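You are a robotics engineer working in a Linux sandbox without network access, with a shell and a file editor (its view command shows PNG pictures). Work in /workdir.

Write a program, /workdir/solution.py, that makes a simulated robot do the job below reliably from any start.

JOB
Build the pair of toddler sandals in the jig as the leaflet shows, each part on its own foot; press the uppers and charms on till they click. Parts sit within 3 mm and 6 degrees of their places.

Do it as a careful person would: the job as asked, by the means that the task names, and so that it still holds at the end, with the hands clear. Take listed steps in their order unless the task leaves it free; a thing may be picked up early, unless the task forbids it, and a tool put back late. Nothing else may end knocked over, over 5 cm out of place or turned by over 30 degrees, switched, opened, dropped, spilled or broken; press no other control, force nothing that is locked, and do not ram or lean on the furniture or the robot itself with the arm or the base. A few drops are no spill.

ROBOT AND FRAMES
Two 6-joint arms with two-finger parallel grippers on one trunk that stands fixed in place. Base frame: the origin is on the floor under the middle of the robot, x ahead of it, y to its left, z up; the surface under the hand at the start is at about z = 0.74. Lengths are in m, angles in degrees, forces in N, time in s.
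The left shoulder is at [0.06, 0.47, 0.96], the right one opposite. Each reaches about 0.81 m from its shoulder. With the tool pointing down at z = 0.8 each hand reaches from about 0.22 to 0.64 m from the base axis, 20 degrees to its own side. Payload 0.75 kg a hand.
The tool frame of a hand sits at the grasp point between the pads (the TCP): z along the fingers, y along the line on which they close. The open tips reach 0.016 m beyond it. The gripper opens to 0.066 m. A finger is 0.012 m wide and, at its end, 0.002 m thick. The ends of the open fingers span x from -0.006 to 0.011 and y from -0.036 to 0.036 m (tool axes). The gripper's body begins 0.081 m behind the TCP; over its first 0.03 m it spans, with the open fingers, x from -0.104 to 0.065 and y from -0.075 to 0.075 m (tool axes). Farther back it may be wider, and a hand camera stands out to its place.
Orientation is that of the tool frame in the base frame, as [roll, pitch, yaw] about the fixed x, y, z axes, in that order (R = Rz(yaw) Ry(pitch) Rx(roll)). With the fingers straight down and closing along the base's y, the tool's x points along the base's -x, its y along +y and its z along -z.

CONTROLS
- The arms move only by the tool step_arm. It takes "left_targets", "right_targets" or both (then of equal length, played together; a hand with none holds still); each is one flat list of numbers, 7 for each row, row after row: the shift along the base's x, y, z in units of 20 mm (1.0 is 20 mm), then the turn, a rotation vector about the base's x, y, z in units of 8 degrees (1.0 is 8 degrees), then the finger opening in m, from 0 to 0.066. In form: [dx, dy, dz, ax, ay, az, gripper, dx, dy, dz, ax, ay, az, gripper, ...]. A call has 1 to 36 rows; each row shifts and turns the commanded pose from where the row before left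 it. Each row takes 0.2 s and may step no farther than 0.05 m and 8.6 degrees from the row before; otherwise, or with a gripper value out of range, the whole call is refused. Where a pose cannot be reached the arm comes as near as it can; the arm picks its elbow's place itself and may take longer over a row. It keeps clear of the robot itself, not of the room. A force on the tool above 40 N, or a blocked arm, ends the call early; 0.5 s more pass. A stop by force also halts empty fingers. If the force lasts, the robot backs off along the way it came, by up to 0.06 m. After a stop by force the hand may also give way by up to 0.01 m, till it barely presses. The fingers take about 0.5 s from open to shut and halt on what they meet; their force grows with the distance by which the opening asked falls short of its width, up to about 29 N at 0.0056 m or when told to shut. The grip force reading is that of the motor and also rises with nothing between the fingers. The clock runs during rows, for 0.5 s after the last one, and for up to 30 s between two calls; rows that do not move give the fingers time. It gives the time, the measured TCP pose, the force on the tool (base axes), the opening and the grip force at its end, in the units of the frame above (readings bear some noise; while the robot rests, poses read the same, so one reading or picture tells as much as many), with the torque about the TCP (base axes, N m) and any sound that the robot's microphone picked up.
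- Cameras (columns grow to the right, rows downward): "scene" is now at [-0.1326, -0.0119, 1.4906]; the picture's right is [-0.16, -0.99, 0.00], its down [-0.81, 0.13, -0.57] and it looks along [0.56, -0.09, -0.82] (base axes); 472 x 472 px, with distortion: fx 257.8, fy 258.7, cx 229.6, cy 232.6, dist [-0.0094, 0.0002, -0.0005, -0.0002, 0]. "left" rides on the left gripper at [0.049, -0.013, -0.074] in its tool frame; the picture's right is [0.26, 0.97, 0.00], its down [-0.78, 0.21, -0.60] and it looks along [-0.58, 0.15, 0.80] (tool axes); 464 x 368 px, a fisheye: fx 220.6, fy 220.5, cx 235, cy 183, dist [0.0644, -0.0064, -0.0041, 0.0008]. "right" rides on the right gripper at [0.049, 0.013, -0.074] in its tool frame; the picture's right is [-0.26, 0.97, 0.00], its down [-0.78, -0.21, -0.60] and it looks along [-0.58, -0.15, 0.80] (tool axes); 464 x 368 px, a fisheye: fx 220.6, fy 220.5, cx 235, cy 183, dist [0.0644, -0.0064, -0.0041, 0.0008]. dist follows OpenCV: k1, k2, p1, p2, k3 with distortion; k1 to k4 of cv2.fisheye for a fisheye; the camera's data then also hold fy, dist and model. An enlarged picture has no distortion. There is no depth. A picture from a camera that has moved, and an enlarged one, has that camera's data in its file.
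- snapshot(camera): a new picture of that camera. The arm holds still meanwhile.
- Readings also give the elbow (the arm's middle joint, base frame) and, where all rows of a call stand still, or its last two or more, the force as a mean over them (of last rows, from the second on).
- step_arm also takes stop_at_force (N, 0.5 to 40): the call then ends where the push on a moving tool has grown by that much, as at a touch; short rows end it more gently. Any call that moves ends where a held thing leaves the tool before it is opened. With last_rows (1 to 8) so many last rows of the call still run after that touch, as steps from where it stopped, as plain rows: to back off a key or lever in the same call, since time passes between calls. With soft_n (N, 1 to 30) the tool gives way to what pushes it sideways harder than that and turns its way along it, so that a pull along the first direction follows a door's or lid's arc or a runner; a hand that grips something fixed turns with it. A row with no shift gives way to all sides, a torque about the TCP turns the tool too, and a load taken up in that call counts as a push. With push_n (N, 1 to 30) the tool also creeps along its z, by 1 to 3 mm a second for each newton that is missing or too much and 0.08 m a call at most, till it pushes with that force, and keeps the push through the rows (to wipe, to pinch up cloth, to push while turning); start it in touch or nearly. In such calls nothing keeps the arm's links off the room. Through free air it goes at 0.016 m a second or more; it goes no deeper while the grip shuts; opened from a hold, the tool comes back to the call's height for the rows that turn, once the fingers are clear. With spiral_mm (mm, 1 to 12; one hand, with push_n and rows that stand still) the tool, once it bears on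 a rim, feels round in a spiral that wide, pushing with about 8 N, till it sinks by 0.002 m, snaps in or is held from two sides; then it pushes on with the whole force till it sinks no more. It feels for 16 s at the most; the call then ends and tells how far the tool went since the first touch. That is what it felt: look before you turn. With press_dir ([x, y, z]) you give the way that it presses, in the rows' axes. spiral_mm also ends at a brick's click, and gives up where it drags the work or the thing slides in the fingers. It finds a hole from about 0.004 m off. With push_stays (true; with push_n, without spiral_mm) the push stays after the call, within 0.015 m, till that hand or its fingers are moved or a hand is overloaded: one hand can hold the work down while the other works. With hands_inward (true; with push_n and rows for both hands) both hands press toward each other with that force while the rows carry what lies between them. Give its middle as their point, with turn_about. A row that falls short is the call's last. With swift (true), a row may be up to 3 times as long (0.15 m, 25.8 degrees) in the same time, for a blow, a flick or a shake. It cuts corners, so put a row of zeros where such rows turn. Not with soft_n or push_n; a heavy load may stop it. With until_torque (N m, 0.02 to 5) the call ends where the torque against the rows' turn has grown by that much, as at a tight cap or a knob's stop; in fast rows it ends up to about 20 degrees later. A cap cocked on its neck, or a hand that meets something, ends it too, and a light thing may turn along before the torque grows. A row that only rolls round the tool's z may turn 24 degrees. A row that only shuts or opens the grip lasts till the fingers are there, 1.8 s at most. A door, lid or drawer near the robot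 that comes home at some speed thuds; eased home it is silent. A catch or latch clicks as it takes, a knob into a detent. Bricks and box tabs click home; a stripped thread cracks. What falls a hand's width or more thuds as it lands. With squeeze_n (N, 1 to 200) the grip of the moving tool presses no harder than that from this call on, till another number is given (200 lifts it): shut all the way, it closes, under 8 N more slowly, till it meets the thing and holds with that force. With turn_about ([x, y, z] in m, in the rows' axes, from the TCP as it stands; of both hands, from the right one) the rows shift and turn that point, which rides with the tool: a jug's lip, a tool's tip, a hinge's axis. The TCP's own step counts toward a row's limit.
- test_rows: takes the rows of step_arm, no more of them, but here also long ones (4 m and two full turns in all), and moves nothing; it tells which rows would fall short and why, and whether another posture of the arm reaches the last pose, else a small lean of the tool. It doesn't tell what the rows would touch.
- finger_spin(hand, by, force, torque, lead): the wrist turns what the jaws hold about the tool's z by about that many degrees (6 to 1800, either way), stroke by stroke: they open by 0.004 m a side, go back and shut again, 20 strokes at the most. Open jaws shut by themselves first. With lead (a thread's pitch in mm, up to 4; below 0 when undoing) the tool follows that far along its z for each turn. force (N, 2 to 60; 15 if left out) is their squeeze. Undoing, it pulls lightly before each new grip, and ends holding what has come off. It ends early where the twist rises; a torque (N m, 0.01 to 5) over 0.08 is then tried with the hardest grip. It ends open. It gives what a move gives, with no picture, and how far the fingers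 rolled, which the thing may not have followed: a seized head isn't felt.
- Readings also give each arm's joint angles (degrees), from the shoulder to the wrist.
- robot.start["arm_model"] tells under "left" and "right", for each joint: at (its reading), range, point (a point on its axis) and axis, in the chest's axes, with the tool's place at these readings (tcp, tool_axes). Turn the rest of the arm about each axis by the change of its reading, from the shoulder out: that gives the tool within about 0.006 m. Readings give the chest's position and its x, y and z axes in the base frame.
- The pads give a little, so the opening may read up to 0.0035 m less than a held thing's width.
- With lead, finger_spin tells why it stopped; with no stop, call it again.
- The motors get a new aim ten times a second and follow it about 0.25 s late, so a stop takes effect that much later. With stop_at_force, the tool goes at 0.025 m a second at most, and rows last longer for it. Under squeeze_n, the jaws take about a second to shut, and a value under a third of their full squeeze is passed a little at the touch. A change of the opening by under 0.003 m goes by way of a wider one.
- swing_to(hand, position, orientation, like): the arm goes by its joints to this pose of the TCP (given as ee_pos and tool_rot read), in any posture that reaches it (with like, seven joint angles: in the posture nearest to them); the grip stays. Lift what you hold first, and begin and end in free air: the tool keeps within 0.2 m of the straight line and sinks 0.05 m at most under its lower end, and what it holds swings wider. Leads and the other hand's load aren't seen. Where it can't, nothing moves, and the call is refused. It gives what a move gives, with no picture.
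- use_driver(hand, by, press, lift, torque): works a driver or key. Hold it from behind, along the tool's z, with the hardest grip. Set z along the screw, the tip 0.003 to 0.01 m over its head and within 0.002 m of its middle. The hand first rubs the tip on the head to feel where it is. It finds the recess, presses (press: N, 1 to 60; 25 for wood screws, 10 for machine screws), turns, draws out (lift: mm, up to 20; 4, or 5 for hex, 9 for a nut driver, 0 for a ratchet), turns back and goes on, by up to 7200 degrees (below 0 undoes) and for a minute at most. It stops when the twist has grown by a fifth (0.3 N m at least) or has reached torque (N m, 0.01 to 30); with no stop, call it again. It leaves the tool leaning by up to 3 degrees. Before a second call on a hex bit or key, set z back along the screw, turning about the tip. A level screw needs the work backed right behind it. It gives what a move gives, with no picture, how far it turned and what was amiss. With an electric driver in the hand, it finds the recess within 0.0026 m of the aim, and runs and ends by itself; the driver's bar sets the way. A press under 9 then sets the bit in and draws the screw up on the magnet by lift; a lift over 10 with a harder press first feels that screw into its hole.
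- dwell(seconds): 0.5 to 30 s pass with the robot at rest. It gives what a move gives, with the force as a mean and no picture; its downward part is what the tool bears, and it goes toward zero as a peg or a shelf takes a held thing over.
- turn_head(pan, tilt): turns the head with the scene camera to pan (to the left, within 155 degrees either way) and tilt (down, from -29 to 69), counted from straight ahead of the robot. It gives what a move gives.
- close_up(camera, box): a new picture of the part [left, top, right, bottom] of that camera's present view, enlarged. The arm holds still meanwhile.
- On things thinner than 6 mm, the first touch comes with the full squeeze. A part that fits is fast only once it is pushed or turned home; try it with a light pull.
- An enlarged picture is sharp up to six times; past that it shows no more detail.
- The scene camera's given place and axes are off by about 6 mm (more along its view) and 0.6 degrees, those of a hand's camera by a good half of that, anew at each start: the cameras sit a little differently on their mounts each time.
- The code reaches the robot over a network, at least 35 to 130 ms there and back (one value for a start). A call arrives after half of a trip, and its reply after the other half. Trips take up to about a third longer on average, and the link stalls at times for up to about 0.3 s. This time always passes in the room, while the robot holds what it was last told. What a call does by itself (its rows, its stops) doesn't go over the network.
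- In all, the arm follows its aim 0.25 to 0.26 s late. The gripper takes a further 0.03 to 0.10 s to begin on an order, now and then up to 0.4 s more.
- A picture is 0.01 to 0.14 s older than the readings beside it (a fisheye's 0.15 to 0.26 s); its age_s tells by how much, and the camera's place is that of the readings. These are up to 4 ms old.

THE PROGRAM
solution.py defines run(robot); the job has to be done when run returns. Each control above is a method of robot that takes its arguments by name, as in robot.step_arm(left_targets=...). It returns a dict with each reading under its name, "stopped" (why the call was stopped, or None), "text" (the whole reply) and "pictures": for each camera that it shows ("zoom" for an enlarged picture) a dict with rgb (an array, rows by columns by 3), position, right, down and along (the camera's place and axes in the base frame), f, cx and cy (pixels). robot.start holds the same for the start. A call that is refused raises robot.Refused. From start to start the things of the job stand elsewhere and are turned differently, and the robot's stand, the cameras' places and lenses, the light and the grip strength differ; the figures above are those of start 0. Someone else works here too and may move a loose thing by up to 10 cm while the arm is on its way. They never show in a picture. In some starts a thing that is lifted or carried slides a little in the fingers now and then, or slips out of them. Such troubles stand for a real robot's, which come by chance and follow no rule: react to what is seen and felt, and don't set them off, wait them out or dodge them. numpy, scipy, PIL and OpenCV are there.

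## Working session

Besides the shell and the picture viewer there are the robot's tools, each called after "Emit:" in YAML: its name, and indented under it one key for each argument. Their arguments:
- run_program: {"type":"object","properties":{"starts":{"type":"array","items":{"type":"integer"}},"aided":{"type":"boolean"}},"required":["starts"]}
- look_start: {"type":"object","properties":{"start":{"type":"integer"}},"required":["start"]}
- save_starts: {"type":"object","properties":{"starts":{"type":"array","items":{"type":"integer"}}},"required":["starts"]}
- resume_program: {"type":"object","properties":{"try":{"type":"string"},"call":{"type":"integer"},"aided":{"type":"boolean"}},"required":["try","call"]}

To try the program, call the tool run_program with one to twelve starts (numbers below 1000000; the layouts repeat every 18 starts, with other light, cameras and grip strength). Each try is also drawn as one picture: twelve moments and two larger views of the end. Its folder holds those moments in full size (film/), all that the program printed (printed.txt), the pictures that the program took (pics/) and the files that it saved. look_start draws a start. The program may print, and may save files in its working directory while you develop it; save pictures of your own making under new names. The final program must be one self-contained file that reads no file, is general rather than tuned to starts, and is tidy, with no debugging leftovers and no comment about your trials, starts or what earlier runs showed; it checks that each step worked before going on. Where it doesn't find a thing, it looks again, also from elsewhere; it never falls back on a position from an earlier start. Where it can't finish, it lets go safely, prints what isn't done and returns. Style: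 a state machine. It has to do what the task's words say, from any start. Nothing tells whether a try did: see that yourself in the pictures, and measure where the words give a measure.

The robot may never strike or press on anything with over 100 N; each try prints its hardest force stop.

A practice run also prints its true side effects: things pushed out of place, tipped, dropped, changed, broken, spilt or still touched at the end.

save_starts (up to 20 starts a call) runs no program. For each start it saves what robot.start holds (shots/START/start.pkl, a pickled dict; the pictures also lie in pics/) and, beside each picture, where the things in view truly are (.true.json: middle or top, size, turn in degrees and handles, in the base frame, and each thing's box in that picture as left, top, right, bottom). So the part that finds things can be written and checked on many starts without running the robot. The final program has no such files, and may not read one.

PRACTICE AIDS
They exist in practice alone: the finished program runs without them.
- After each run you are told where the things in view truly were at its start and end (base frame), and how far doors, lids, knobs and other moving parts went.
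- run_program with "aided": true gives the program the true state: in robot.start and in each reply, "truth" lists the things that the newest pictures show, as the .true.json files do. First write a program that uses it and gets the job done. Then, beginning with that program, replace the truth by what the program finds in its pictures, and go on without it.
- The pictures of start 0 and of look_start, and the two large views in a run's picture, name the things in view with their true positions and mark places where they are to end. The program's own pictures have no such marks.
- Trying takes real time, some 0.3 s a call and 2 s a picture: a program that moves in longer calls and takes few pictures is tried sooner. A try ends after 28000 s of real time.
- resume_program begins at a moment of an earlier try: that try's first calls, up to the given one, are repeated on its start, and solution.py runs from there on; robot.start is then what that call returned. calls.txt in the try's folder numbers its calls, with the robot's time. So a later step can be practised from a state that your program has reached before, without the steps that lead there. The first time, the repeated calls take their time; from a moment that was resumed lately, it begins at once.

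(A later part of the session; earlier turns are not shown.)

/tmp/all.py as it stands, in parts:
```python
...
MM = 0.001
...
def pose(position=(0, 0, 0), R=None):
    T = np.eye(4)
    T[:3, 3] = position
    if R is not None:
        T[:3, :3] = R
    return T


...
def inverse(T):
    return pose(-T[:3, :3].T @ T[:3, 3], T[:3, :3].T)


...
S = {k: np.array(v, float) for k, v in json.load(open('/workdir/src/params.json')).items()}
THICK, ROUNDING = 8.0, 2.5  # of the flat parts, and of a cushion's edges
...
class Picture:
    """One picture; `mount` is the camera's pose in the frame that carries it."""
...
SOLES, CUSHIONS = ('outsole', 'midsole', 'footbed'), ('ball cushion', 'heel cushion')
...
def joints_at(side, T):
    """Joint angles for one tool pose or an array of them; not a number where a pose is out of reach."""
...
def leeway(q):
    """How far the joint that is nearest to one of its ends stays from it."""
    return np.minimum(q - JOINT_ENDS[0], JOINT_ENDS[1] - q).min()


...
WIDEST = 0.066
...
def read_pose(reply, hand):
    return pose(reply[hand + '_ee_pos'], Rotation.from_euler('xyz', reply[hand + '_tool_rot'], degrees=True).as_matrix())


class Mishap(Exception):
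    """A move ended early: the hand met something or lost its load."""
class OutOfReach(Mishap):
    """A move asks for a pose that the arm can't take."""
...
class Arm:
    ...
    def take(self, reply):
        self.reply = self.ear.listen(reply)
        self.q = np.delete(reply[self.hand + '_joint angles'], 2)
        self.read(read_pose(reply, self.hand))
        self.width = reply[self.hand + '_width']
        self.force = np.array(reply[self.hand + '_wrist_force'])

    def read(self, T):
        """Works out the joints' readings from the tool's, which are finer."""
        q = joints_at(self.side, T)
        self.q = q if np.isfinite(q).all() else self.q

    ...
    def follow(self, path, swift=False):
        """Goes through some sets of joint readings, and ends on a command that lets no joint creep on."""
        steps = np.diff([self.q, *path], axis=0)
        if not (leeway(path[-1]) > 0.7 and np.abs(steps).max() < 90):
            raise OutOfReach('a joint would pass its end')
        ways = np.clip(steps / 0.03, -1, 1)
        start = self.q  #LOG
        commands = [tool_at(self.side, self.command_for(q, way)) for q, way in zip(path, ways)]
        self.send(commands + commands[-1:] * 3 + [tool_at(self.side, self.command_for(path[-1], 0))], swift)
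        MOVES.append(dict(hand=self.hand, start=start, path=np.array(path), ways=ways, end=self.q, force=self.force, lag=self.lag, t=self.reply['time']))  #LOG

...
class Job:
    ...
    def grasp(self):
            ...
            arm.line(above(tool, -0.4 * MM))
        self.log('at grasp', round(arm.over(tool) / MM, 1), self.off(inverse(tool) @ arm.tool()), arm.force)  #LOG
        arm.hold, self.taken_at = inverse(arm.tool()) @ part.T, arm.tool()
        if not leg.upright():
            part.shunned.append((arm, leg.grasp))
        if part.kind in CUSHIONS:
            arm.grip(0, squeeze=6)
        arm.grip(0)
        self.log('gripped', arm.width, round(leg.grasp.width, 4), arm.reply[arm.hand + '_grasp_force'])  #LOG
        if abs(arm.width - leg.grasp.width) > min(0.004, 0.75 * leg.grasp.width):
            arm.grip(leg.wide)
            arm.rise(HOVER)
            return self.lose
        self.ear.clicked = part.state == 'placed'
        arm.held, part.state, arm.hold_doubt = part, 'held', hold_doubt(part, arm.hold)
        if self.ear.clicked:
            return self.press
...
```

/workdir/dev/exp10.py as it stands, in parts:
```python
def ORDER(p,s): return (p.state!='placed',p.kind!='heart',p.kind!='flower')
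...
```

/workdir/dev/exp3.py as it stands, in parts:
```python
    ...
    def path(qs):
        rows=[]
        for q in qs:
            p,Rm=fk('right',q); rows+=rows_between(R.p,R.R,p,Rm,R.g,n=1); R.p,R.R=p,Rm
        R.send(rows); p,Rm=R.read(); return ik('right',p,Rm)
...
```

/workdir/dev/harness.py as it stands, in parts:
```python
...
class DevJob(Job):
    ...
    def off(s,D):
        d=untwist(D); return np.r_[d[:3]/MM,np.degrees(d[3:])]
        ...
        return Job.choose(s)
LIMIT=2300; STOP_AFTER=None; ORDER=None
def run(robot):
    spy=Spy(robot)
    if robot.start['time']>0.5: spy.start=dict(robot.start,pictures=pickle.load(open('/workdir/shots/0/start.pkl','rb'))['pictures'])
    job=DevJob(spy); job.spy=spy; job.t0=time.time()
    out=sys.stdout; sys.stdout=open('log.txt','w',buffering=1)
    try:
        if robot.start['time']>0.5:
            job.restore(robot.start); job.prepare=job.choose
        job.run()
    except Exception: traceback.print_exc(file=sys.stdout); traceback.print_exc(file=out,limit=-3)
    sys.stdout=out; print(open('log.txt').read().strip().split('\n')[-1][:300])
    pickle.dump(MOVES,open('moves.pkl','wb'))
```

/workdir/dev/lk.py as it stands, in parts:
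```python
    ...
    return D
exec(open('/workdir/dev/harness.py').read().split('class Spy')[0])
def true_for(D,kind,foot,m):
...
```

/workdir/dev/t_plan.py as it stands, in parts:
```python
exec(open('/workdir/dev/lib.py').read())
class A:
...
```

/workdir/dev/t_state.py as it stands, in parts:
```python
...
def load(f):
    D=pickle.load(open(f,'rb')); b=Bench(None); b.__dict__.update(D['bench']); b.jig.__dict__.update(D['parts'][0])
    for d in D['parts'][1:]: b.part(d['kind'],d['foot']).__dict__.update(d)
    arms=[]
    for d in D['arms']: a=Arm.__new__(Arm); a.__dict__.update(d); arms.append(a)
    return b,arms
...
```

View /tmp/a.png

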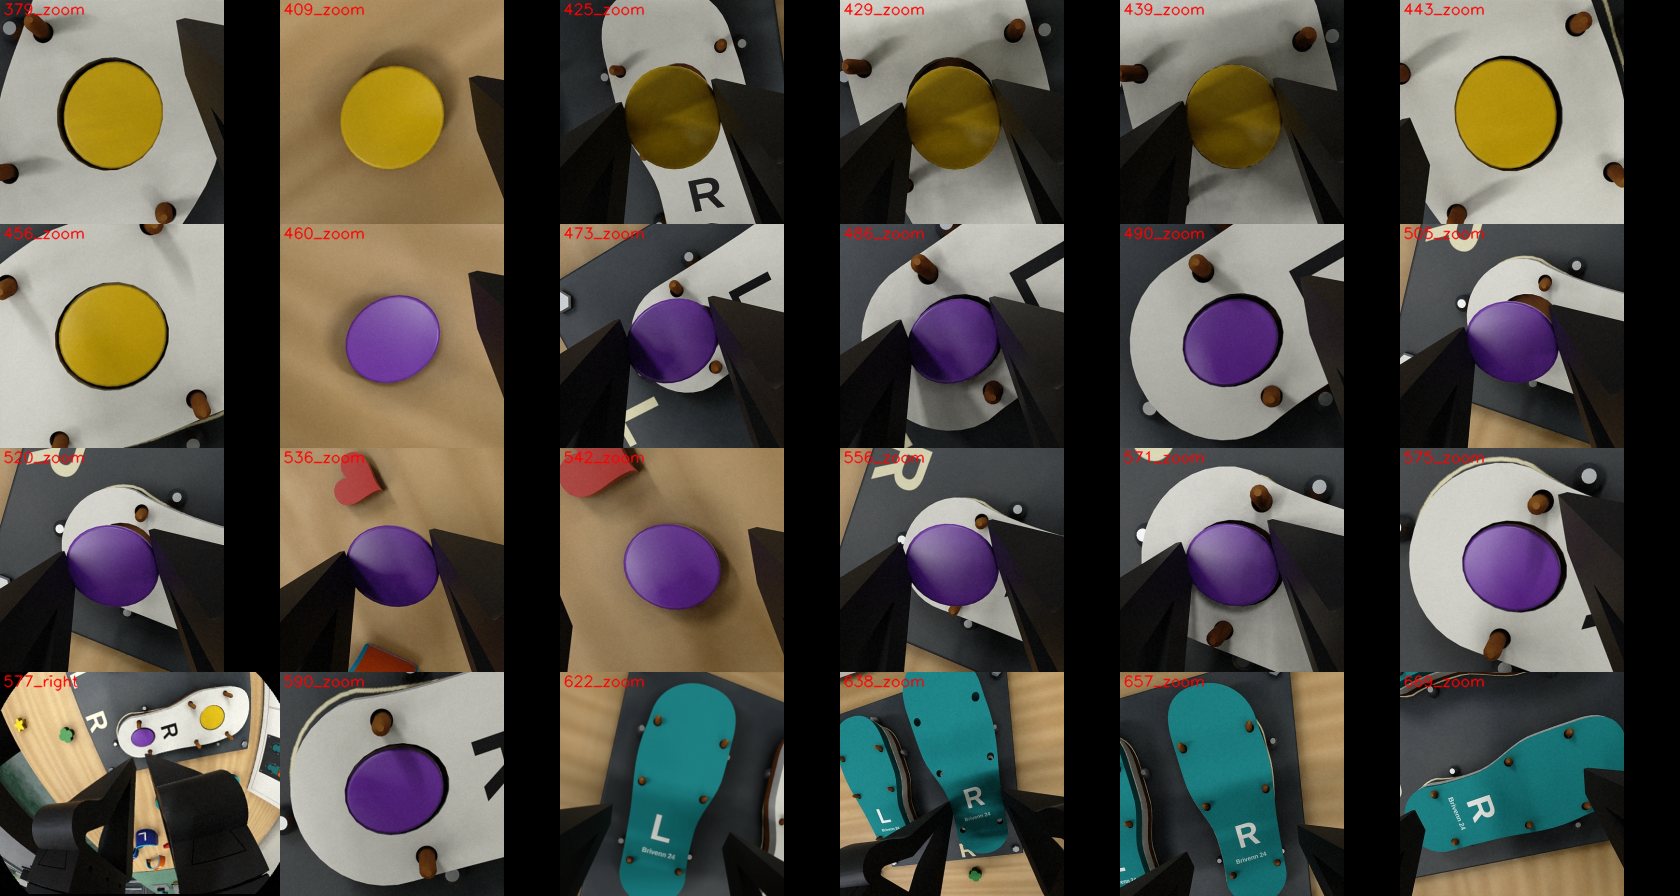

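```bash
cd /workdir; sed -n 1,316p src/40_vision.py
```

```text
# ---------------------------------------------------------------- pictures and colours

WOOD = np.array([200.0, 165.0, 112.0])
# hue and its tolerance, then the ranges of saturation and of brightness, in a picture balanced on the table's wood
LOOKS = np.array([
    (0, 999, -1, 2, -1, 9),              # any
    (0, 999, -1, 2, -1, 0.24),           # black
    (0, 999, -1, 0.4, 0.1, 0.55),        # grey
    (0, 999, -1, 0.27, 0.5, 9),          # white
    (28, 8, 0.6, 2, 0.1, 0.78),          # brown
    (181, 14, 0.35, 2, 0.12, 9),         # teal
    (192, 14, 0.35, 2, 0.12, 9),         # cyan
    (232, 20, 0.35, 2, 0.08, 9),         # navy
    (19, 9, 0.55, 2, 0.25, 9),           # orange
    (50, 9, 0.45, 2, 0.15, 9),           # yellow
    (274, 20, 0.22, 2, 0.08, 9),         # purple
    (340, 20, 0.17, 0.68, 0.15, 9),      # pink
    (125, 35, 0.22, 2, 0.1, 9),          # green
    (358, 11, 0.5, 2, 0.12, 9),          # red
    (36, 9, 0.27, 0.6, 0.35, 9),         # wood
], np.float32)


def likeness(hsv, colour):
    """How well pixels match a colour, from 0 to 1. The colour may be an array that fits the pixels' shape."""
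    hue, tolerance, s_low, s_high, v_low, v_high = np.moveaxis(LOOKS[colour], -1, 0)
    h, s, v = hsv[..., 0], hsv[..., 1], hsv[..., 2]
    return (np.clip(0.5 + (tolerance - np.abs(wrap(h - hue))) / (0.7 * np.minimum(tolerance, 20)), 0, 1)
            * np.clip(0.5 + np.minimum(s - s_low, s_high - s) / 0.12, 0, 1)
            * np.clip(0.5 + np.minimum(v - v_low, v_high - v) / 0.1, 0, 1))


def wood_gain(rgb):
    """Gains that give the table's wood its standard colour, or None where too little wood is in view."""
    pixels = rgb[::3, ::3].reshape(-1, 1, 3).astype(np.float32)
    h, s, v = cv2.cvtColor(pixels, cv2.COLOR_RGB2HSV)[:, 0].T
    woody = (h > 12) & (h < 62) & (s > 0.2) & (s < 0.66) & (v > 60)
    if woody.mean() < 0.06:
        return None
    return WOOD / np.median(pixels[woody & (v >= np.median(v[woody])), 0], axis=0)


class Picture:
    """One picture; `mount` is the camera's pose in the frame that carries it."""

    def __init__(self, data, gain=None):
        self.raw = data['rgb']
        self.size = np.array(self.raw.shape[1::-1])
        self.focal = np.array([data['f'], data.get('fy', data['f'])], float)
        self.centre = np.array([data['cx'], data['cy']], float)
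        self.dist = data.get('dist')
        self.fisheye = data.get('model') == 'fisheye'
        axes = np.array([data['right'], data['down'], data['along']], float).T
        self.stated = pose(data['position'], Rotation.from_matrix(axes).as_matrix())
        self.mount = self.stated
        self.gain = wood_gain(self.raw) if gain is None else gain
        if self.gain is None:
            self.gain = np.ones(3)
        self.rgb = (self.raw * (self.gain / 255)).astype(np.float32)
        self._maps = {}

    def colour_map(self, colour):
        if colour not in self._maps:
            self._maps[colour] = likeness(cv2.cvtColor(self.rgb, cv2.COLOR_RGB2HSV), colour)
        return self._maps[colour]

    def ground(self, eye, pixels, height):
        """Where the rays of some pixels meet a level plane."""
        camera = eye @ self.mount
        rays = self.rays(np.asarray(pixels, float)) @ camera[:3, :3].T
        return camera[:3, 3] + rays * (height - camera[2, 3]) / np.minimum(rays[..., 2:], -1e-3)

    def where(self, eye, points):
        return self.project(apply(inverse(eye @ self.mount), np.asarray(points, float)))

    def sharpness(self, eye, point):
        """Pixels to the metre at a point."""
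        return self.focal[0] / np.linalg.norm((eye @ self.mount)[:3, 3] - point)

    def colour_maps(self, colours, pad):
        return np.array([np.pad(cv2.GaussianBlur(self.colour_map(c), (0, 0), 1.0), pad) for c in colours])

    def _bent(self, angle):
        """Distance from the picture's centre, in focal lengths, of a ray at this angle to the axis."""
        if self.fisheye:
            return angle * np.polyval([*self.dist[::-1], 1], angle ** 2)
        r = np.tan(np.minimum(angle, 1.4))
        return r if self.dist is None else r * np.polyval([self.dist[1], self.dist[0], 1], np.minimum(r, 2) ** 2)

    def project(self, points):
        """Pixels of points given in the camera's axes."""
        r = np.maximum(np.hypot(points[..., 0], points[..., 1]), 1e-12)
        scale = self._bent(np.minimum(np.arctan2(r, points[..., 2]), 1.5)) / r
        return self.centre + self.focal * points[..., :2] * scale[..., None]

    def rays(self, pixels):
        xy = (pixels - self.centre) / self.focal
        r = np.maximum(np.hypot(xy[..., 0], xy[..., 1]), 1e-12)
        table = np.linspace(0, 1.4, 2000)
        angle = np.interp(r, self._bent(table), table)
        return np.concatenate([xy * (np.sin(angle) / r)[..., None], np.cos(angle)[..., None]], -1)

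    def shows(self, pixels, margin=3):
        inside = ((pixels > margin) & (pixels < self.size - 1 - margin)).all(-1)
        return inside & (np.linalg.norm(pixels - self.centre, axis=-1) < 1.12 * self.focal[0]) if self.fisheye else inside

    def sample(self, pixels):
        pixels = pixels.astype(np.float32)
        return cv2.remap(self.rgb, pixels[..., 0], pixels[..., 1], cv2.INTER_LINEAR, borderMode=cv2.BORDER_REPLICATE)


# ---------------------------------------------------------------- fitting meshes to pictures

class Body:
    """A mesh at a pose, in the room or (carried) in the frame that carries the camera.

    `doubt` tells how far a fit may move it; None holds it fixed. A mute body only hides others."""

    def __init__(self, mesh, T, doubt=None, carried=False, mute=False):
        self.mesh, self.T, self.prior, self.doubt, self.carried, self.mute = mesh, T, T, doubt, carried, mute
        self.support, self.askew = 0.0, False
        self.seen = 0  #LOG

    def middle(self):
        return apply(self.T, self.mesh.middle)

    def in_camera(self, picture, eye):
        return inverse(picture.mount) @ (self.T if self.carried else inverse(eye) @ self.T)


def cast(rays, bodies, poses):
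    """Distance, colour and body index of the first thing that each ray meets."""
    depth = np.full(len(rays), np.inf)
    colour, owner = np.zeros(len(rays), int), np.full(len(rays), -1)
    for k, (body, T) in enumerate(zip(bodies, poses)):
        mesh = body.mesh
        middle = apply(T, mesh.middle)
        near = np.flatnonzero(middle @ middle - (rays @ middle) ** 2 < mesh.radius ** 2)
        if not len(near):
            continue
        a, b, c = apply(T, mesh.vertices)[mesh.faces].transpose(1, 0, 2)
        sides = np.array([np.cross(a, b), np.cross(b, c), np.cross(c, a)])
        volume = np.einsum('ij,ij->i', sides[0], c)
        sides = (sides * np.sign(volume)[:, None]).transpose(0, 2, 1).astype(np.float32)
        for chunk in np.array_split(near, 1 + len(near) * len(volume) // 400000):
            d = rays[chunk].astype(np.float32)
            u, v, w = d @ sides[0], d @ sides[1], d @ sides[2]
            i, j = np.nonzero(np.minimum(np.minimum(u, v), w) > 0)
            t = np.abs(volume[j]) / (u[i, j] + v[i, j] + w[i, j])
            order = np.argsort(-t)
            i, j, t = chunk[i[order]], j[order], t[order]
            nearer = t < depth[i]
            depth[i[nearer]], colour[i[nearer]], owner[i[nearer]] = t[nearer], mesh.colours[j[nearer]], k
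    return depth, colour, owner


class Edges:
    """Points on the bodies' visible colour edges in one picture."""

    def __init__(self, picture, eye, bodies, spacing=4.0):
        poses = [body.in_camera(picture, eye) for body in bodies]
        found = [self._candidates(picture, k, body.mesh, T, spacing)
                 for k, (body, T) in enumerate(zip(bodies, poses)) if not body.mute]
        owner, local, point, pixel, normal = (np.concatenate(column) for column in zip(*found))
        rays = picture.rays(np.concatenate([pixel + k * normal for k in (0, -0.3, 0.3, -2, 2)]))
        depth, colour, hit = (a.reshape(5, -1) for a in cast(rays, bodies, poses))
        keep = (depth[0] > np.linalg.norm(point, axis=1) - 0.4 * MM) & (colour[1] != colour[2])
        keep &= ~np.array([body.mute for body in bodies] + [False])[hit[1:3]].any(0)
        colour[1:3] *= colour[1:3] == colour[3:]  # the colour of a thin band is blurred away
        keep &= ((hit[1:3] == owner) & (colour[1:3] > 0)).any(0)
        rank = np.where((hit == owner) & (colour > 0), LOOKS[colour, 4], -9)
        swap = rank[2] > rank[1]
        self.picture, self.owner, self.local = picture, owner[keep], local[keep]
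        self.normal = np.where(swap[:, None], -normal, normal)[keep]
        self.inside, self.outside = np.where(swap, colour[2], colour[1])[keep], np.where(swap, colour[1], colour[2])[keep]
        # glare, blur and errors in size swell each colour of a body by a common amount
        patches, self.patch = np.unique(self.owner * len(COLOURS) + self.inside, return_inverse=True)
        self.swell = np.zeros(len(patches))
        self.per_mm = picture.focal[0] * MM / np.linalg.norm(point[keep], axis=1)
        self.swell_firmness = 1 / (0.4 ** 2 + (0.15 * np.bincount(self.patch, self.per_mm) / np.bincount(self.patch)) ** 2)

    @staticmethod
    def _candidates(picture, k, mesh, T, spacing):
        v = apply(T, mesh.vertices)
        a, b, c, d = mesh.edges.T
        plane = np.cross(v[a], v[b])
        drawn = (c < 0) | (np.einsum('ij,ij->i', plane, v[c]) * np.einsum('ij,ij->i', plane, v[d]) > 0)
        ends = mesh.edges[drawn & (v[a, 2] > 0.005) & (v[b, 2] > 0.005), :2]
        length = np.linalg.norm(picture.project(v[ends[:, 0]]) - picture.project(v[ends[:, 1]]), axis=1)
        run = np.r_[0, np.cumsum(np.minimum(length, 600))]
        at = np.arange(spacing / 2, run[-1], spacing)
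        which = np.searchsorted(run, at) - 1
        ends, share = ends[which], ((at - run[which]) / np.diff(run)[which])[:, None]
        local = mesh.vertices[ends[:, 0]] * (1 - share) + mesh.vertices[ends[:, 1]] * share
        point = apply(T, local)
        pixel = picture.project(point)
        along = picture.project(point + 0.01 * (v[ends[:, 1]] - v[ends[:, 0]])) - pixel
        normal = along[:, ::-1] * (1, -1) / np.maximum(np.linalg.norm(along, axis=1, keepdims=True), 1e-12)
        keep = picture.shows(pixel)
        return [column[keep] for column in (np.full(len(at), k), local, point, pixel, normal)]

    def locate(self, eye, bodies):
        self.poses = np.array([body.in_camera(self.picture, eye) for body in bodies])[self.owner]
        self.point = np.einsum('nij,nj->ni', self.poses[:, :3, :3], self.local) + self.poses[:, :3, 3]
        self.pixel = self.picture.project(self.point)

    def search(self, reach):
        """Looks across each edge for the step between its two colours."""
        pad = 4
        offsets = np.arange(-reach - pad / 2, reach + pad / 2 + 0.1, 0.5)
        line = self.pixel[:, None] + offsets[:, None] * self.normal[:, None]
        side = (self.normal[:, ::-1] * (1, -1))[:, None]
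        rgb = sum(self.picture.sample(line + k * side) for k in (-0.8, 0, 0.8)) / 3
        hsv = cv2.cvtColor(rgb, cv2.COLOR_RGB2HSV)
        slope = np.linalg.norm(rgb[:, 2:] - rgb[:, :-2], axis=2)
        before, here, after = (slope[:, pad - 1 + k:len(offsets) - pad - 1 + k] for k in (-1, 0, 1))
        inner, outer = likeness(hsv, self.inside[:, None]), likeness(hsv, self.outside[:, None])
        n = here.shape[1]
        inner_here = np.maximum(inner[:, :n], inner[:, 2:n + 2])
        inner_there = np.minimum(inner[:, -n:], inner[:, -n - 2:-2])
        outer_there = np.maximum(outer[:, -n:], outer[:, -n - 2:-2])
        match = inner_here * (1 - 0.85 * inner_there) * (0.4 + 0.6 * outer_there)
        strength = np.minimum(here / 0.05, 1) * match * (here >= before) * (here > after)
        offsets = offsets[pad:-pad]
        best = (strength * np.sqrt(here) * np.exp(-(offsets / reach) ** 2)).argmax(1)
        before, here, after, self.weight = (a[np.arange(len(best)), best] for a in (before, here, after, strength))
        fine = 0.25 * (after - before) / np.maximum(2 * here - before - after, 1e-9)
        self.found = self.pixel + (offsets[best] + np.clip(fine, -0.25, 0.25))[:, None] * self.normal

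    def slide(self, span, step=2):
        """The shift in the picture that puts most edges on their colours."""
        pad = span + 8
        maps = self.picture.colour_maps(np.unique(self.inside), pad)
        layer = np.searchsorted(np.unique(self.inside), self.inside)[:, None]
        shifts = np.mgrid[-span:span + 1:step, -span:span + 1:step].reshape(2, -1).T
        score = 0
        for sign in (1, -1):
            x, y = np.round(self.pixel - sign * 2.5 * self.normal + pad).astype(int).T
            score = score + sign * maps[layer, y[:, None] + shifts[:, 1], x[:, None] + shifts[:, 0]].mean(0)
        best = (score * (1 - 0.15 * (shifts ** 2).sum(1) / max(span, 1) ** 2)).argmax()
        return shifts[best]

    def misses(self):
        return np.einsum('ij,ij->i', self.found - self.pixel, self.normal)

    def in_place(self):
        return (self.weight > 0.15) & (np.abs(self.misses() - self.swell[self.patch]) < np.maximum(1.2, 0.3 * self.per_mm))

    def slopes(self):
        """Change of each edge's position in the picture with the point's place in the camera's axes."""
        moved = self.picture.project(self.point[:, None] + 1e-5 * np.eye(3))
        return np.einsum('nkj,nj->nk', moved - self.pixel[:, None], self.normal) / 1e-5


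def fit(pictures, eye, doubt, bodies, reaches=(10, 6, 4, 2.5), spacing=4.0):
    """Moves the camera's carrier (`eye`) and the bodies till their edges lie on those in the pictures.

    Gives the eye's pose and its covariance. Each body is told which share of its edges was found in place (`support`)."""
    prior = eye
    variances = [np.eye(6) * 1e-14 if d is None else np.diag(d ** 2) if d.ndim == 1 else d
                 for d in [doubt] + [b.doubt for b in bodies]]
    doubts = np.sqrt(np.concatenate([np.diag(v) for v in variances]))
    firmness = block_diag(*[np.linalg.inv(v) for v in variances])
    in_room = np.array([not body.carried for body in bodies])
    for reach in reaches:
        sets = [Edges(picture, eye, bodies, spacing) for picture in pictures]
        sets = [edges for edges in sets if len(edges.owner)]
        for edges in sets:
            edges.locate(eye, bodies)
            edges.search(reach)
        for scale in (reach / 2, reach / 4, reach / 6):
            offset = np.concatenate([untwist(inverse(prior) @ eye)] + [untwist(inverse(b.prior) @ b.T) for b in bodies])
            normal, pull = firmness.copy(), -firmness @ offset
            for edges in sets:
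                miss, slope = edges.misses(), edges.slopes()
                rows = np.zeros((len(miss), len(bodies) + 1, 6))
                g = slope @ edges.picture.mount[:3, :3].T
                rows[:, 0] = -np.c_[g, np.cross(apply(edges.picture.mount, edges.point), g)] * in_room[edges.owner, None]
                g = np.einsum('ni,nij->nj', slope, edges.poses[:, :3, :3])
                rows[np.arange(len(miss)), edges.owner + 1] = np.c_[g, np.cross(edges.local, g)]
                rows = rows.reshape(len(miss), -1)
                patches = np.eye(len(edges.swell))[edges.patch]
                for _ in range(2):
                    weight = edges.weight / (1 + ((miss - edges.swell[edges.patch]) / scale) ** 2) / max(1.0, scale) ** 2
                    total = weight @ patches + edges.swell_firmness
                    edges.swell = (weight * miss) @ patches / total
                shared = patches.T @ (rows * weight[:, None])
                normal += rows.T @ (rows * weight[:, None]) - shared.T @ (shared / total[:, None])
                pull += rows.T @ (miss * weight) - shared.T @ edges.swell
            covariance = np.linalg.inv(normal * np.outer(doubts, doubts)) * np.outer(doubts, doubts)
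            steps = (covariance @ pull).reshape(-1, 6)
            eye = eye @ twist(steps[0])
            for body, step in zip(bodies, steps[1:]):
                body.T = body.T @ twist(step)
            for edges in sets:
                edges.locate(eye, bodies)
    for k, body in enumerate(bodies):
        good = [edges.in_place()[edges.owner == k] for edges in sets]
        good = np.concatenate(good + [np.zeros(0, bool)])
        body.support = good.mean() if len(good) else 0.0
        body.seen = len(good)  #LOG
    return eye, covariance[:6, :6]


def aim(picture, eye, bodies, span):
    """Turns the eye so that the bodies in the room fall roughly where the picture shows them."""
    edges = Edges(picture, eye, bodies, spacing=6.0)
    if len(edges.owner) < 8:
        return eye
    edges.locate(eye, bodies)
    shift = edges.slide(span)
    middle = np.median(edges.pixel, axis=0)
    was, now = picture.rays(np.array([middle, middle + shift]))
    return eye @ picture.mount @ twist(np.r_[0, 0, 0, np.cross(now, was)]) @ inverse(picture.mount)
```

```bash
cd /workdir; cat runs/033_start111/pics/656_right.json; echo; cat runs/033_start111/pics/657_zoom.json; echo; cat runs/033_start111/pics/000_right.json; echo; cat runs/033_start111/pics/016_scene.json; echo; cat runs/033_start111/pics/017_zoom.json; cat dev/data.py
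```

```text
{"position": [0.4949, -0.1315, 0.9304], "right": [-0.1678, -0.9833, -0.0705], "down": [-0.9531, 0.1435, 0.2667], "along": [-0.252, 0.112, -0.9613], "f": 220.6, "cx": 235.0, "cy": 183.0, "fy": 220.5, "dist": [0.0644, -0.0064, -0.0041, 0.0008], "model": "fisheye", "age_s": 0.241}
{"position": [0.495, -0.1314, 0.9305], "right": [-0.1678, -0.9833, -0.0709], "down": [-0.9532, 0.1434, 0.2664], "along": [-0.2518, 0.1123, -0.9613], "f": 398.7, "cx": 257.2, "cy": 426.9, "age_s": 0.225}
{"position": [0.2392, -0.0027, 1.1458], "right": [0.2495, 0.9681, -0.0241], "down": [0.7841, -0.1872, 0.5918], "along": [0.5685, -0.1665, -0.8057], "f": 220.6, "cx": 235.0, "cy": 183.0, "fy": 220.5, "dist": [0.0644, -0.0064, -0.0041, 0.0008], "model": "fisheye", "age_s": 0.227}
{"position": [-0.1283, 0.0, 1.4947], "right": [0.0011, -1.0, 0.0], "down": [-0.7886, -0.0008, -0.6149], "along": [0.6149, 0.0006, -0.7886], "f": 214.5, "cx": 229.6, "cy": 232.6, "fy": 215.2, "dist": [-0.0094, 0.0002, -0.0005, -0.0002, 0], "model": "radial", "age_s": 0.032}
{"position": [-0.1283, 0.0, 1.4947], "right": [0.0011, -1.0, 0.0], "down": [-0.7886, -0.0008, -0.615], "along": [0.615, 0.0006, -0.7886], "f": 897.9, "cx": 62.0, "cy": 256.3, "age_s": 0.013}import json, glob, os, numpy as np, cv2
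def load(png):
    c=json.load(open(png[:-4]+'.json')); c['rgb']=cv2.imread(png)[...,::-1].copy()
    for k in ('position','right','down','along'): c[k]=np.array(c[k],float)
    c['file']=png
    return c
def truth(start):
    seen={}
    for c in ['scene','left','right']:
        for t in json.load(open(f'/workdir/shots/{start}/pics/000_{c}.true.json'))['things']:
            seen[(t['name'],tuple(t['centre']))]=t
    return list(seen.values())
```

```bash
cd /workdir; cat > dev/replay.py <<'E'
# replay.py RUN [back-off picture numbers] : runs the program's vision on a try's own pictures, with an ideal arm
import sys
exec(open('/workdir/dev/lib.py').read())
exec(open('/workdir/dev/harness.py').read().split('LIMIT=2300')[0]); LIMIT=9e9; STOP_AFTER=ORDER=None
RUN=sys.argv[1]; BACK=set(map(int,sys.argv[2:])); os.makedirs(f'/workdir/runs/{RUN}/replay',exist_ok=True); os.chdir(f'/workdir/runs/{RUN}/replay')
FILES=sorted(glob.glob(f'/workdir/runs/{RUN}/pics/*.png'),key=lambda f:int(f.split('/')[-1].split('_')[0]))
num=lambda f:int(f.split('/')[-1].split('_')[0]); cam=lambda f:f.split('_')[-1][:-4]
time.sleep=lambda t:None
class End(Exception): pass
class Fake:
    class Refused(Exception): pass
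    def __init__(s):
        s.queue=[f for f in FILES if num(f)]; s.calls=0; s.time=0; s.truth=None
        s.start=dict(pictures={cam(f):load(f) for f in FILES if not num(f)})
    def turn_head(s,**k): return {}
    def next(s,camera,zoom):
        while s.queue:
            f=s.queue[0]; d=load(f); head=d['position'][2]>1.4
            if cam(f)==('zoom' if zoom else camera) and head==(camera=='scene'):
                s.queue.pop(0); s.calls=num(f); return dict(pictures={cam(f):d})
            if cam(f)=='zoom' and head: print('REPLAY skips',num(f)); s.queue.pop(0); continue
            raise End(f'wanted {camera} {zoom}, next is {f}')
        raise End('no more pictures')
    def snapshot(s,camera): return s.next(camera,False)
    def close_up(s,camera,box): return s.next(camera,True)
    def head_next(s): return s.queue and load(s.queue[0])['position'][2]>1.4
R=Fake(); NOMINAL={}
st0=pickle.load(open('/workdir/shots/0/start.pkl','rb'))
class Arm(Arm):
    def __init__(s,robot,hand,ear):
        T0=read_pose(st0,hand); m=inverse(T0)@Picture(st0['pictures'][hand]).stated
        T=Picture(robot.start['pictures'][hand]).stated@inverse(m)
        robot.start.update({hand+'_ee_pos':T[:3,3],hand+'_tool_rot':Rotation.from_matrix(T[:3,:3]).as_euler('xyz',degrees=True),hand+'_joint angles':st0[hand+'_joint angles'],hand+'_width':WIDEST,hand+'_wrist_force':[0,0,0],hand+'_grasp_force':0})
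        super().__init__(robot,hand,ear)
    def swing(s,T): s.q=joints_at(s.side,T); s.command=T; s.width=s.width if s.held else s.opening
    def send(s,commands,swift=False,**k): pass
    def follow(s,path,swift=False):
        if not leeway(path[-1])>0.7: raise OutOfReach('a joint would pass its end')
        s.q=np.array(path[-1]); s.width=s.width if s.held else s.opening
        if s.held and swift is False and R.head_next() and job.now=='grasp' or s.held and swift and R.head_next(): s.width=0; raise Mishap('replayed slip')
    def grip(s,opening,squeeze=200):
        s.opening=float(np.clip(opening,0,WIDEST)); s.width=job.leg.grasp.width-0.0003 if opening==0 else s.opening
    def press(s,force):
        if job.now=='press' and not s.ear.clicked: s.ear.clicked=True; s.ear.holding+=1
class RJob(DevJob):
    now=None
    def insert(s): return s.back_off if R.calls in BACK else DevJob.insert(s)
    def grasp(s): s.now='grasp'; r=DevJob.grasp(s); s.now=None; return r
    def press(s): s.now='press'; r=DevJob.press(s); s.now=None; return r
    def dump(s):
        b=s.bench; pickle.dump(dict(parts=[(p.kind,p.foot,p.state,p.T) for p in [b.jig]+b.parts],arms=[(a.errors,a.mount) for a in s.arms]),open(f'state{R.calls:04d}.pkl','wb'))
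        print('      stack',' '.join(f"{p.foot}{p.kind[:4]}{np.round(s.off(inverse(b.jig.T@pose(np.array([(-1 if p.foot=='L' else 1)*S['jig'][3],S['jig'][4],S['jig'][2]+THICK*SOLES.index(p.kind)])*MM))@p.T),1)}" for p in b.parts if p.kind in SOLES and p.state=='placed'))
job=RJob(R); job.spy=R; job.t0=time.time()
try: job.run()
except End as e: print('END',e)
E
python3 dev/replay.py 033_start111 508 523 728 842 867 912 935 960 > /tmp/r111.txt 2>&1 &
sleep 240; cut -c1-230 /tmp/r111.txt | grep -v "refresh\|settle" | tail -70
```

```text
REPLAY skips 186
REPLAY skips 187
REPLAY skips 188
REPLAY skips 189
REPLAY skips 190
REPLAY skips 191
REPLAY skips 192
REPLAY skips 193
REPLAY skips 194
REPLAY skips 195
REPLAY skips 196
REPLAY skips 198
REPLAY skips 199
REPLAY skips 200
REPLAY skips 201
REPLAY skips 202
REPLAY skips 203
REPLAY skips 204
REPLAY skips 205
REPLAY skips 206
REPLAY skips 207
REPLAY skips 208
REPLAY skips 209
REPLAY skips 210
REPLAY skips 211
REPLAY skips 213
REPLAY skips 214
REPLAY skips 215
REPLAY skips 216
REPLAY skips 217
REPLAY skips 218
REPLAY skips 219
REPLAY skips 220
REPLAY skips 221
REPLAY skips 222
REPLAY skips 223
REPLAY skips 225
REPLAY skips 226
REPLAY skips 227
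REPLAY skips 228
REPLAY skips 229
REPLAY skips 230
REPLAY skips 231
REPLAY skips 232
REPLAY skips 233
REPLAY skips 234
REPLAY skips 235
REPLAY skips 236
REPLAY skips 237
REPLAY skips 238
REPLAY skips 239
REPLAY skips 241
REPLAY skips 242
REPLAY skips 243
REPLAY skips 244
[246 0s 23r] look#17 right blur 3.3 d [-1.95  0.37  0.55 -0.13 -0.4   0.12] Ljig:0.94/62 Rfoot:0.97/105 Lheel:0.00/82 Rhear:0.93/14
      focus 0.99/190 moved [ 0.72  1.   -0.79  0.65 -0.52 -0.17] 
[248 0s 23r] look#18 right blur 2.9 d [ 0.21  1.1  -0.08 -0.06 -0.06  0.04] Ljig:0.62/144 Routs:0.85/34 Rfoot:1.00/108 Lheel:0.00/68 Rhear:1.00/20
      focus 1.00/240 moved [-0.6  -0.18  1.21 -0.78  0.28 -0.04] 
[248 0s 24r] at grasp -0.0 [-0. -0.  0.  0.  0. -0.] [0 0 0]
[248 0s 24r] gripped 0.04757827858105155 0.0479 0
[251 0s 24r] look#19 right blur 1.8 d [ 0.22 -0.06  0.03 -0.    0.06 -0.02] Ljig:0.55/122 Routs:0.74/23 Rfoot:0.99/115 Lheel:0.00/59
      held 1.00/291 moved [ 1.05  3.06 -9.32  5.97  0.56  0.09] 
[251 0s 24r] REPLAN [('right', 30, 0.0, [0.51, -0.28], 48), ('right', 30, 0.7, [0.51, 0.01], 48)]
[256 0s 25r] look#20 right blur 3.1 d [-0.27 -1.71  0.29 -0.42  0.15 -0.24] Ljig:0.76/113 Routs:0.93/122 Rmids:0.99/123 Lball:0.70/30 Rheel:0.83/24 Rfoot:0.88/16
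      held 0.74/302 moved [-1.1  -0.59 12.66  0.19 -0.54 -0.73] 
[256 0s 25r] REPLAN [('right', 30, 0.0, [0.51, -0.28], 48), ('right', 30, 0.7, [0.51, 0.01], 48)]
[258 0s 26r] look#21 right blur 1.5 d [-0.09 -0.07  0.24  0.06  0.01 -0.04] Ljig:0.86/208 Routs:0.89/114 Rmids:0.99/125 Lball:0.69/29 Rheel:0.75/24 Lstar:0.18/11
      held 0.87/302 moved [-0.02  0.04  0.   -0.06  0.11  0.03] 
END wanted right False, next is /workdir/runs/033_start111/pics/259_zoom.png
```

```bash
cd /workdir; cut -c1-230 /tmp/r111.txt | grep -v "settle\|skips" | head -90
```

```text
calibrate left 0.066 0.8896321070234113 [-0.34  1.53 -6.07 -0.13  0.21  0.44]
calibrate left 0.012 0.8767123287671232 [ 0.    1.75 -6.01  0.    0.04  0.5 ]
calibrate right 0.066 0.9717314487632509 [ 0.67  0.04  1.41  0.1  -0.01 -0.27]
calibrate right 0.012 0.9561643835616438 [ 0.38  0.17  1.24  0.2   0.15 -0.3 ]
[51 0s 11r] look#0 left blur 27.5 d [-5.23 -3.03 -4.83 -0.07  1.45  0.91] Ljig:0.87/483 Louts:0.99/93 Rmids:0.99/87 Lball:1.00/22 Rtoe :0.80/25 Rheel:0.42/65
[54 0s 12r] look#1 left blur 4.3 d [-0.14 -1.11  0.08  0.21  0.01  0.04] Ljig:0.92/465 Louts:0.98/81 Rmids:1.00/21 Rball:0.85/20 Rheel:0.78/23 Rtoe :0.92/53 Rheel:0.49/84 Lclov:0.83/18
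[58 0s 12r] look#2 right blur 26.9 d [ 2.59 -8.6  -0.45  0.18  0.88  0.71] Ljig:0.94/529 Lmids:1.00/90 Rfoot:0.99/94 Lheel:0.82/11 Lclov:1.00/14
[61 0s 13r] look#3 right blur 4.3 d [ 0.3   0.39  0.26  0.11 -0.27  0.13] Ljig:0.95/559 Rheel:0.76/21 Rfoot:1.00/47 Lheel:0.90/73
      stack 
[61 0s 13r] CHOOSE left outsole [('left', 30, 1.1, [0.52, 0.13], 48), ('left', 30, 1.0, [0.51, 0.01], 48)]
[65 0s 13r] look#4 left blur 4.2 d [-0.62 -0.76  0.31 -0.09 -0.34  0.06] Ljig:0.67/382 Rmids:0.99/135 Lball:0.79/24 Rball:0.43/23 Lfoot:0.39/33 Rtoe :0.81/27 Rheel:0.62/98
      focus 1.00/142 moved [-1.03 -0.02 -0.   -0.    0.   -0.08] 
[68 0s 14r] look#5 left blur 1.7 d [-0.35 -0.72  0.29 -0.02 -0.01 -0.  ] Ljig:0.62/286 Rmids:1.00/152 Lball:0.05/19 Rtoe :0.18/28 Rheel:0.67/100
      focus 0.98/185 moved [-0.42  0.18 -0.    0.    0.    0.03] 
[68 0s 14r] at grasp 0.0 [ 0.  0. -0.  0.  0. -0.] [0 0 0]
[68 0s 14r] gripped 0.047916413444101164 0.0482 0
[76 0s 14r] look#6 left blur 3.7 d [ 0.24  0.91  0.36 -0.08 -0.05  0.05] Ljig:0.91/268 Rmids:0.92/48 Lball:0.69/26 Rheel:0.68/22 Rfoot:0.64/85 Lclov:0.85/20
      held 0.96/178 moved [-0.76  1.98 -0.77  0.44  0.48  1.51] 
[79 0s 15r] look#7 left blur 1.6 d [-0.01 -0.21  0.15 -0.    0.06  0.03] Ljig:0.88/873 Lball:0.33/45 Rheel:0.46/28 Rfoot:0.49/53 Lclov:0.56/16
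      held 0.86/428 moved [ 0.11  0.02 -0.03 -0.19 -0.09 -0.12] 
[79 0s 15r] probed [-0.  0. -6.] [0 0 0] False
[79 0s 15r] lowered [-0.  0.  0.] [0 0 0]
[79 0s 15r] press 6 [-0.  0.  0.] [0 0 0]
[93 0s 16r] look#8 left blur 1.1 d [ 0.1  -0.34 -0.46 -0.01 -0.01 -0.11] Ljig:0.81/791 Rmids:0.95/37 Lball:0.81/32 Rheel:0.78/23 Rfoot:0.71/89 Lclov:0.65/20 Lstar:0.47/17
      focus 0.98/430 moved [-0.4  -1.43 -0.7   0.23  0.09 -0.16] 
[93 0s 16r] INSPECT left outsole placed [-0.4  -1.43 -0.7   0.23  0.09 -0.16] 0.98 False 0
      stack Louts[-0.4 -1.4  0.   0.  -0.  -0.2]
[93 0s 16r] CHOOSE right outsole [('right', 22, 0.8, [0.61, -0.45], 48), ('right', 22, 0.7, [0.51, -0.11], 48)]
[97 0s 17r] look#9 right blur 5.9 d [ 0.07 -2.55 -0.58  0.17 -0.16  0.19] Ljig:0.05/19 Lmids:1.00/111 Rfoot:0.54/99 Rstra:0.70/67 Rhear:1.00/14
      focus 0.94/162 moved [ 0.7  -0.36 -0.   -0.   -0.   -0.26] 
[100 0s 17r] look#10 right blur 2.5 d [ 0.49 -0.42 -0.05 -0.07 -0.18 -0.12] Lmids:0.99/122 Rfoot:0.12/33 Rstra:0.41/22
      focus 0.89/202 moved [-0.07  0.3  -0.    0.   -0.   -0.03] 
[100 0s 17r] at grasp -0.0 [-0.  0.  0. -0.  0. -0.] [0 0 0]
[100 0s 17r] gripped 0.04791609413892892 0.0482 0
[107 0s 17r] look#11 right blur 3.7 d [-0.18 -0.46 -0.24  0.2   0.12 -0.01] Ljig:0.81/153 Louts:0.98/94 Lmids:1.00/50 Lheel:0.79/19 Rheel:0.65/20 Rfoot:0.85/126 Lclov:0.68/19
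      held 0.98/211 moved [ 0.19 -0.   -0.16 -0.15 -0.44  0.6 ] 
[111 0s 19r] look#12 right blur 1.6 d [ 0.26 -0.43  0.11 -0.08  0.05 -0.15] Ljig:0.79/528 Louts:0.86/259 Lheel:0.58/33 Rheel:0.54/26 Rfoot:0.70/184 Lclov:0.58/43 Lstar:0.38/21
      held 0.86/409 moved [-0.07 -0.08 -0.33 -0.19  0.27 -0.08] 
[111 0s 19r] probed [-0. -0. -6.] [0 0 0] False
[111 0s 19r] lowered [-0. -0.  0.] [0 0 0]
[111 0s 19r] press 6 [-0. -0.  0.] [0 0 0]
[124 0s 20r] look#13 right blur 1.2 d [ 0.14  0.08 -0.34  0.06  0.03 -0.03] Ljig:0.60/666 Louts:0.74/160 Lmids:1.00/34 Lheel:0.69/16 Rheel:0.58/19 Rfoot:0.80/122 Lclov:0.71/17
      focus 0.98/488 moved [ 0.48 -1.12 -0.29  0.23 -0.36  0.11] 
[124 0s 20r] INSPECT right outsole placed [ 0.48 -1.12 -0.29  0.23 -0.36  0.11] 0.98 False 0
      stack Louts[-1.1 -1.2  0.  -0.  -0.  -0.3] Routs[ 0.5 -1.1  0.   0.  -0.   0.1]
[124 0s 20r] CHOOSE left midsole [('right', 22, 1.2, [0.54, -0.32], 48), ('right', 22, 1.7, [0.51, 0.01], 48)]
[127 0s 20r] look#14 right blur 3.0 d [-0.11  0.24  0.06  0.01 -0.12  0.1 ] Ljig:0.48/122 Routs:0.88/89 Rfoot:0.77/133 Ltoe :0.74/19 Lheel:0.69/91
      focus 1.00/240 moved [ 1.12 -0.53  0.   -0.    0.   -0.09] 
[129 0s 20r] look#15 right blur 1.8 d [-0.21 -0.05 -0.06 -0.07 -0.06 -0.06] Ljig:0.33/55 Routs:0.91/23 Rfoot:0.75/165 Ltoe :0.86/35 Lheel:0.63/70
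      focus 0.93/295 moved [0.15 0.16 0.   0.   0.   0.01] 
[129 0s 20r] at grasp 0.0 [ 0. -0.  0.  0.  0.  0.] [0 0 0]
[129 0s 20r] gripped 0.04757827858105155 0.0479 0
stopped: replayed slip
      refresh right midsole 1.0 197 [-0.3  0.8]
      refresh left ball cushion 0.97 38 [-0.7 -0.3]
      refresh right ball cushion 0.95 37 [-0.2 -0. ]
      refresh left heel cushion 1.0 30 [-0.5  0.6]
      refresh right heel cushion 1.0 30 [-0.3  0.2]
      refresh left footbed 1.0 161 [0.2 0.1]
      refresh right footbed 0.7 155 [-0.2  1.7]
      refresh left toe cap 0.99 144 [-0.1  0. ]
      refresh right toe cap 0.93 146 [ 0.5 -0.2]
      refresh left heel cup 0.92 110 [-0.8  0.8]
      refresh right heel cup 0.97 113 [-0.2 -0.5]
      refresh left strap 0.83 151 [0.1 0.3]
      refresh right strap 0.89 184 [ 0.6 -0.4]
      refresh left clover 1.0 26 [-0.5  0.4]
      refresh left star 1.0 33 [-0.1 -0.5]
      refresh right flower 0.93 29 [ 0.2 -0.1]
      refresh right heart 1.0 23 [0.  0.3]
[144 0s 21r] SEARCH missing ['left midsole']
[144 0s 21r] SCOUT left midsole [ 0.51 -0.28  0.74] 3
[146 0s 22r] look#16 right blur 4.0 d [ 1.53  0.72  0.29  0.14 -0.18 -0.04] Ljig:0.44/260 Routs:0.89/70 Rfoot:0.31/83 Lheel:0.00/116 Lclov:0.83/12
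[146 0s 22r] scouted [ 0.51 -0.28  0.74] (np.float64(1.14), np.float64(0.98), True, 8, array([ 0.51, -0.28,  0.75])) 
      stack Louts[-1.1 -1.2  0.  -0.  -0.  -0.3] Routs[ 0.7 -0.7 -0.  -0.  -0.   0. ]
[146 0s 22r] CHOOSE left midsole [('right', 36, 0.5, [0.51, -0.28], 48), ('right', 36, 0.7, [0.51, 0.01], 48)]
[246 0s 23r] look#17 right blur 3.3 d [-1.95  0.37  0.55 -0.13 -0.4   0.12] Ljig:0.94/62 Rfoot:0.97/105 Lheel:0.00/82 Rhear:0.93/14
      focus 0.99/190 moved [ 0.72  1.   -0.79  0.65 -0.52 -0.17] 
[248 0s 23r] look#18 right blur 2.9 d [ 0.21  1.1  -0.08 -0.06 -0.06  0.04] Ljig:0.62/144 Routs:0.85/34 Rfoot:1.00/108 Lheel:0.00/68 Rhear:1.00/20
      focus 1.00/240 moved [-0.6  -0.18  1.21 -0.78  0.28 -0.04] 
[248 0s 24r] at grasp -0.0 [-0. -0.  0.  0.  0. -0.] [0 0 0]
[248 0s 24r] gripped 0.04757827858105155 0.0479 0
[251 0s 24r] look#19 right blur 1.8 d [ 0.22 -0.06  0.03 -0.    0.06 -0.02] Ljig:0.55/122 Routs:0.74/23 Rfoot:0.99/115 Lheel:0.00/59
      held 1.00/291 moved [ 1.05  3.06 -9.32  5.97  0.56  0.09] 
[251 0s 24r] REPLAN [('right', 30, 0.0, [0.51, -0.28], 48), ('right', 30, 0.7, [0.51, 0.01], 48)]
[256 0s 25r] look#20 right blur 3.1 d [-0.27 -1.71  0.29 -0.42  0.15 -0.24] Ljig:0.76/113 Routs:0.93/122 Rmids:0.99/123 Lball:0.70/30 Rheel:0.83/24 Rfoot:0.88/16
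      held 0.74/302 moved [-1.1  -0.59 12.66  0.19 -0.54 -0.73] 
[256 0s 25r] REPLAN [('right', 30, 0.0, [0.51, -0.28], 48), ('right', 30, 0.7, [0.51, 0.01], 48)]
[258 0s 26r] look#21 right blur 1.5 d [-0.09 -0.07  0.24  0.06  0.01 -0.04] Ljig:0.86/208 Routs:0.89/114 Rmids:0.99/125 Lball:0.69/29 Rheel:0.75/24 Lstar:0.18/11
      held 0.87/302 moved [-0.02  0.04  0.   -0.06  0.11  0.03] 
```

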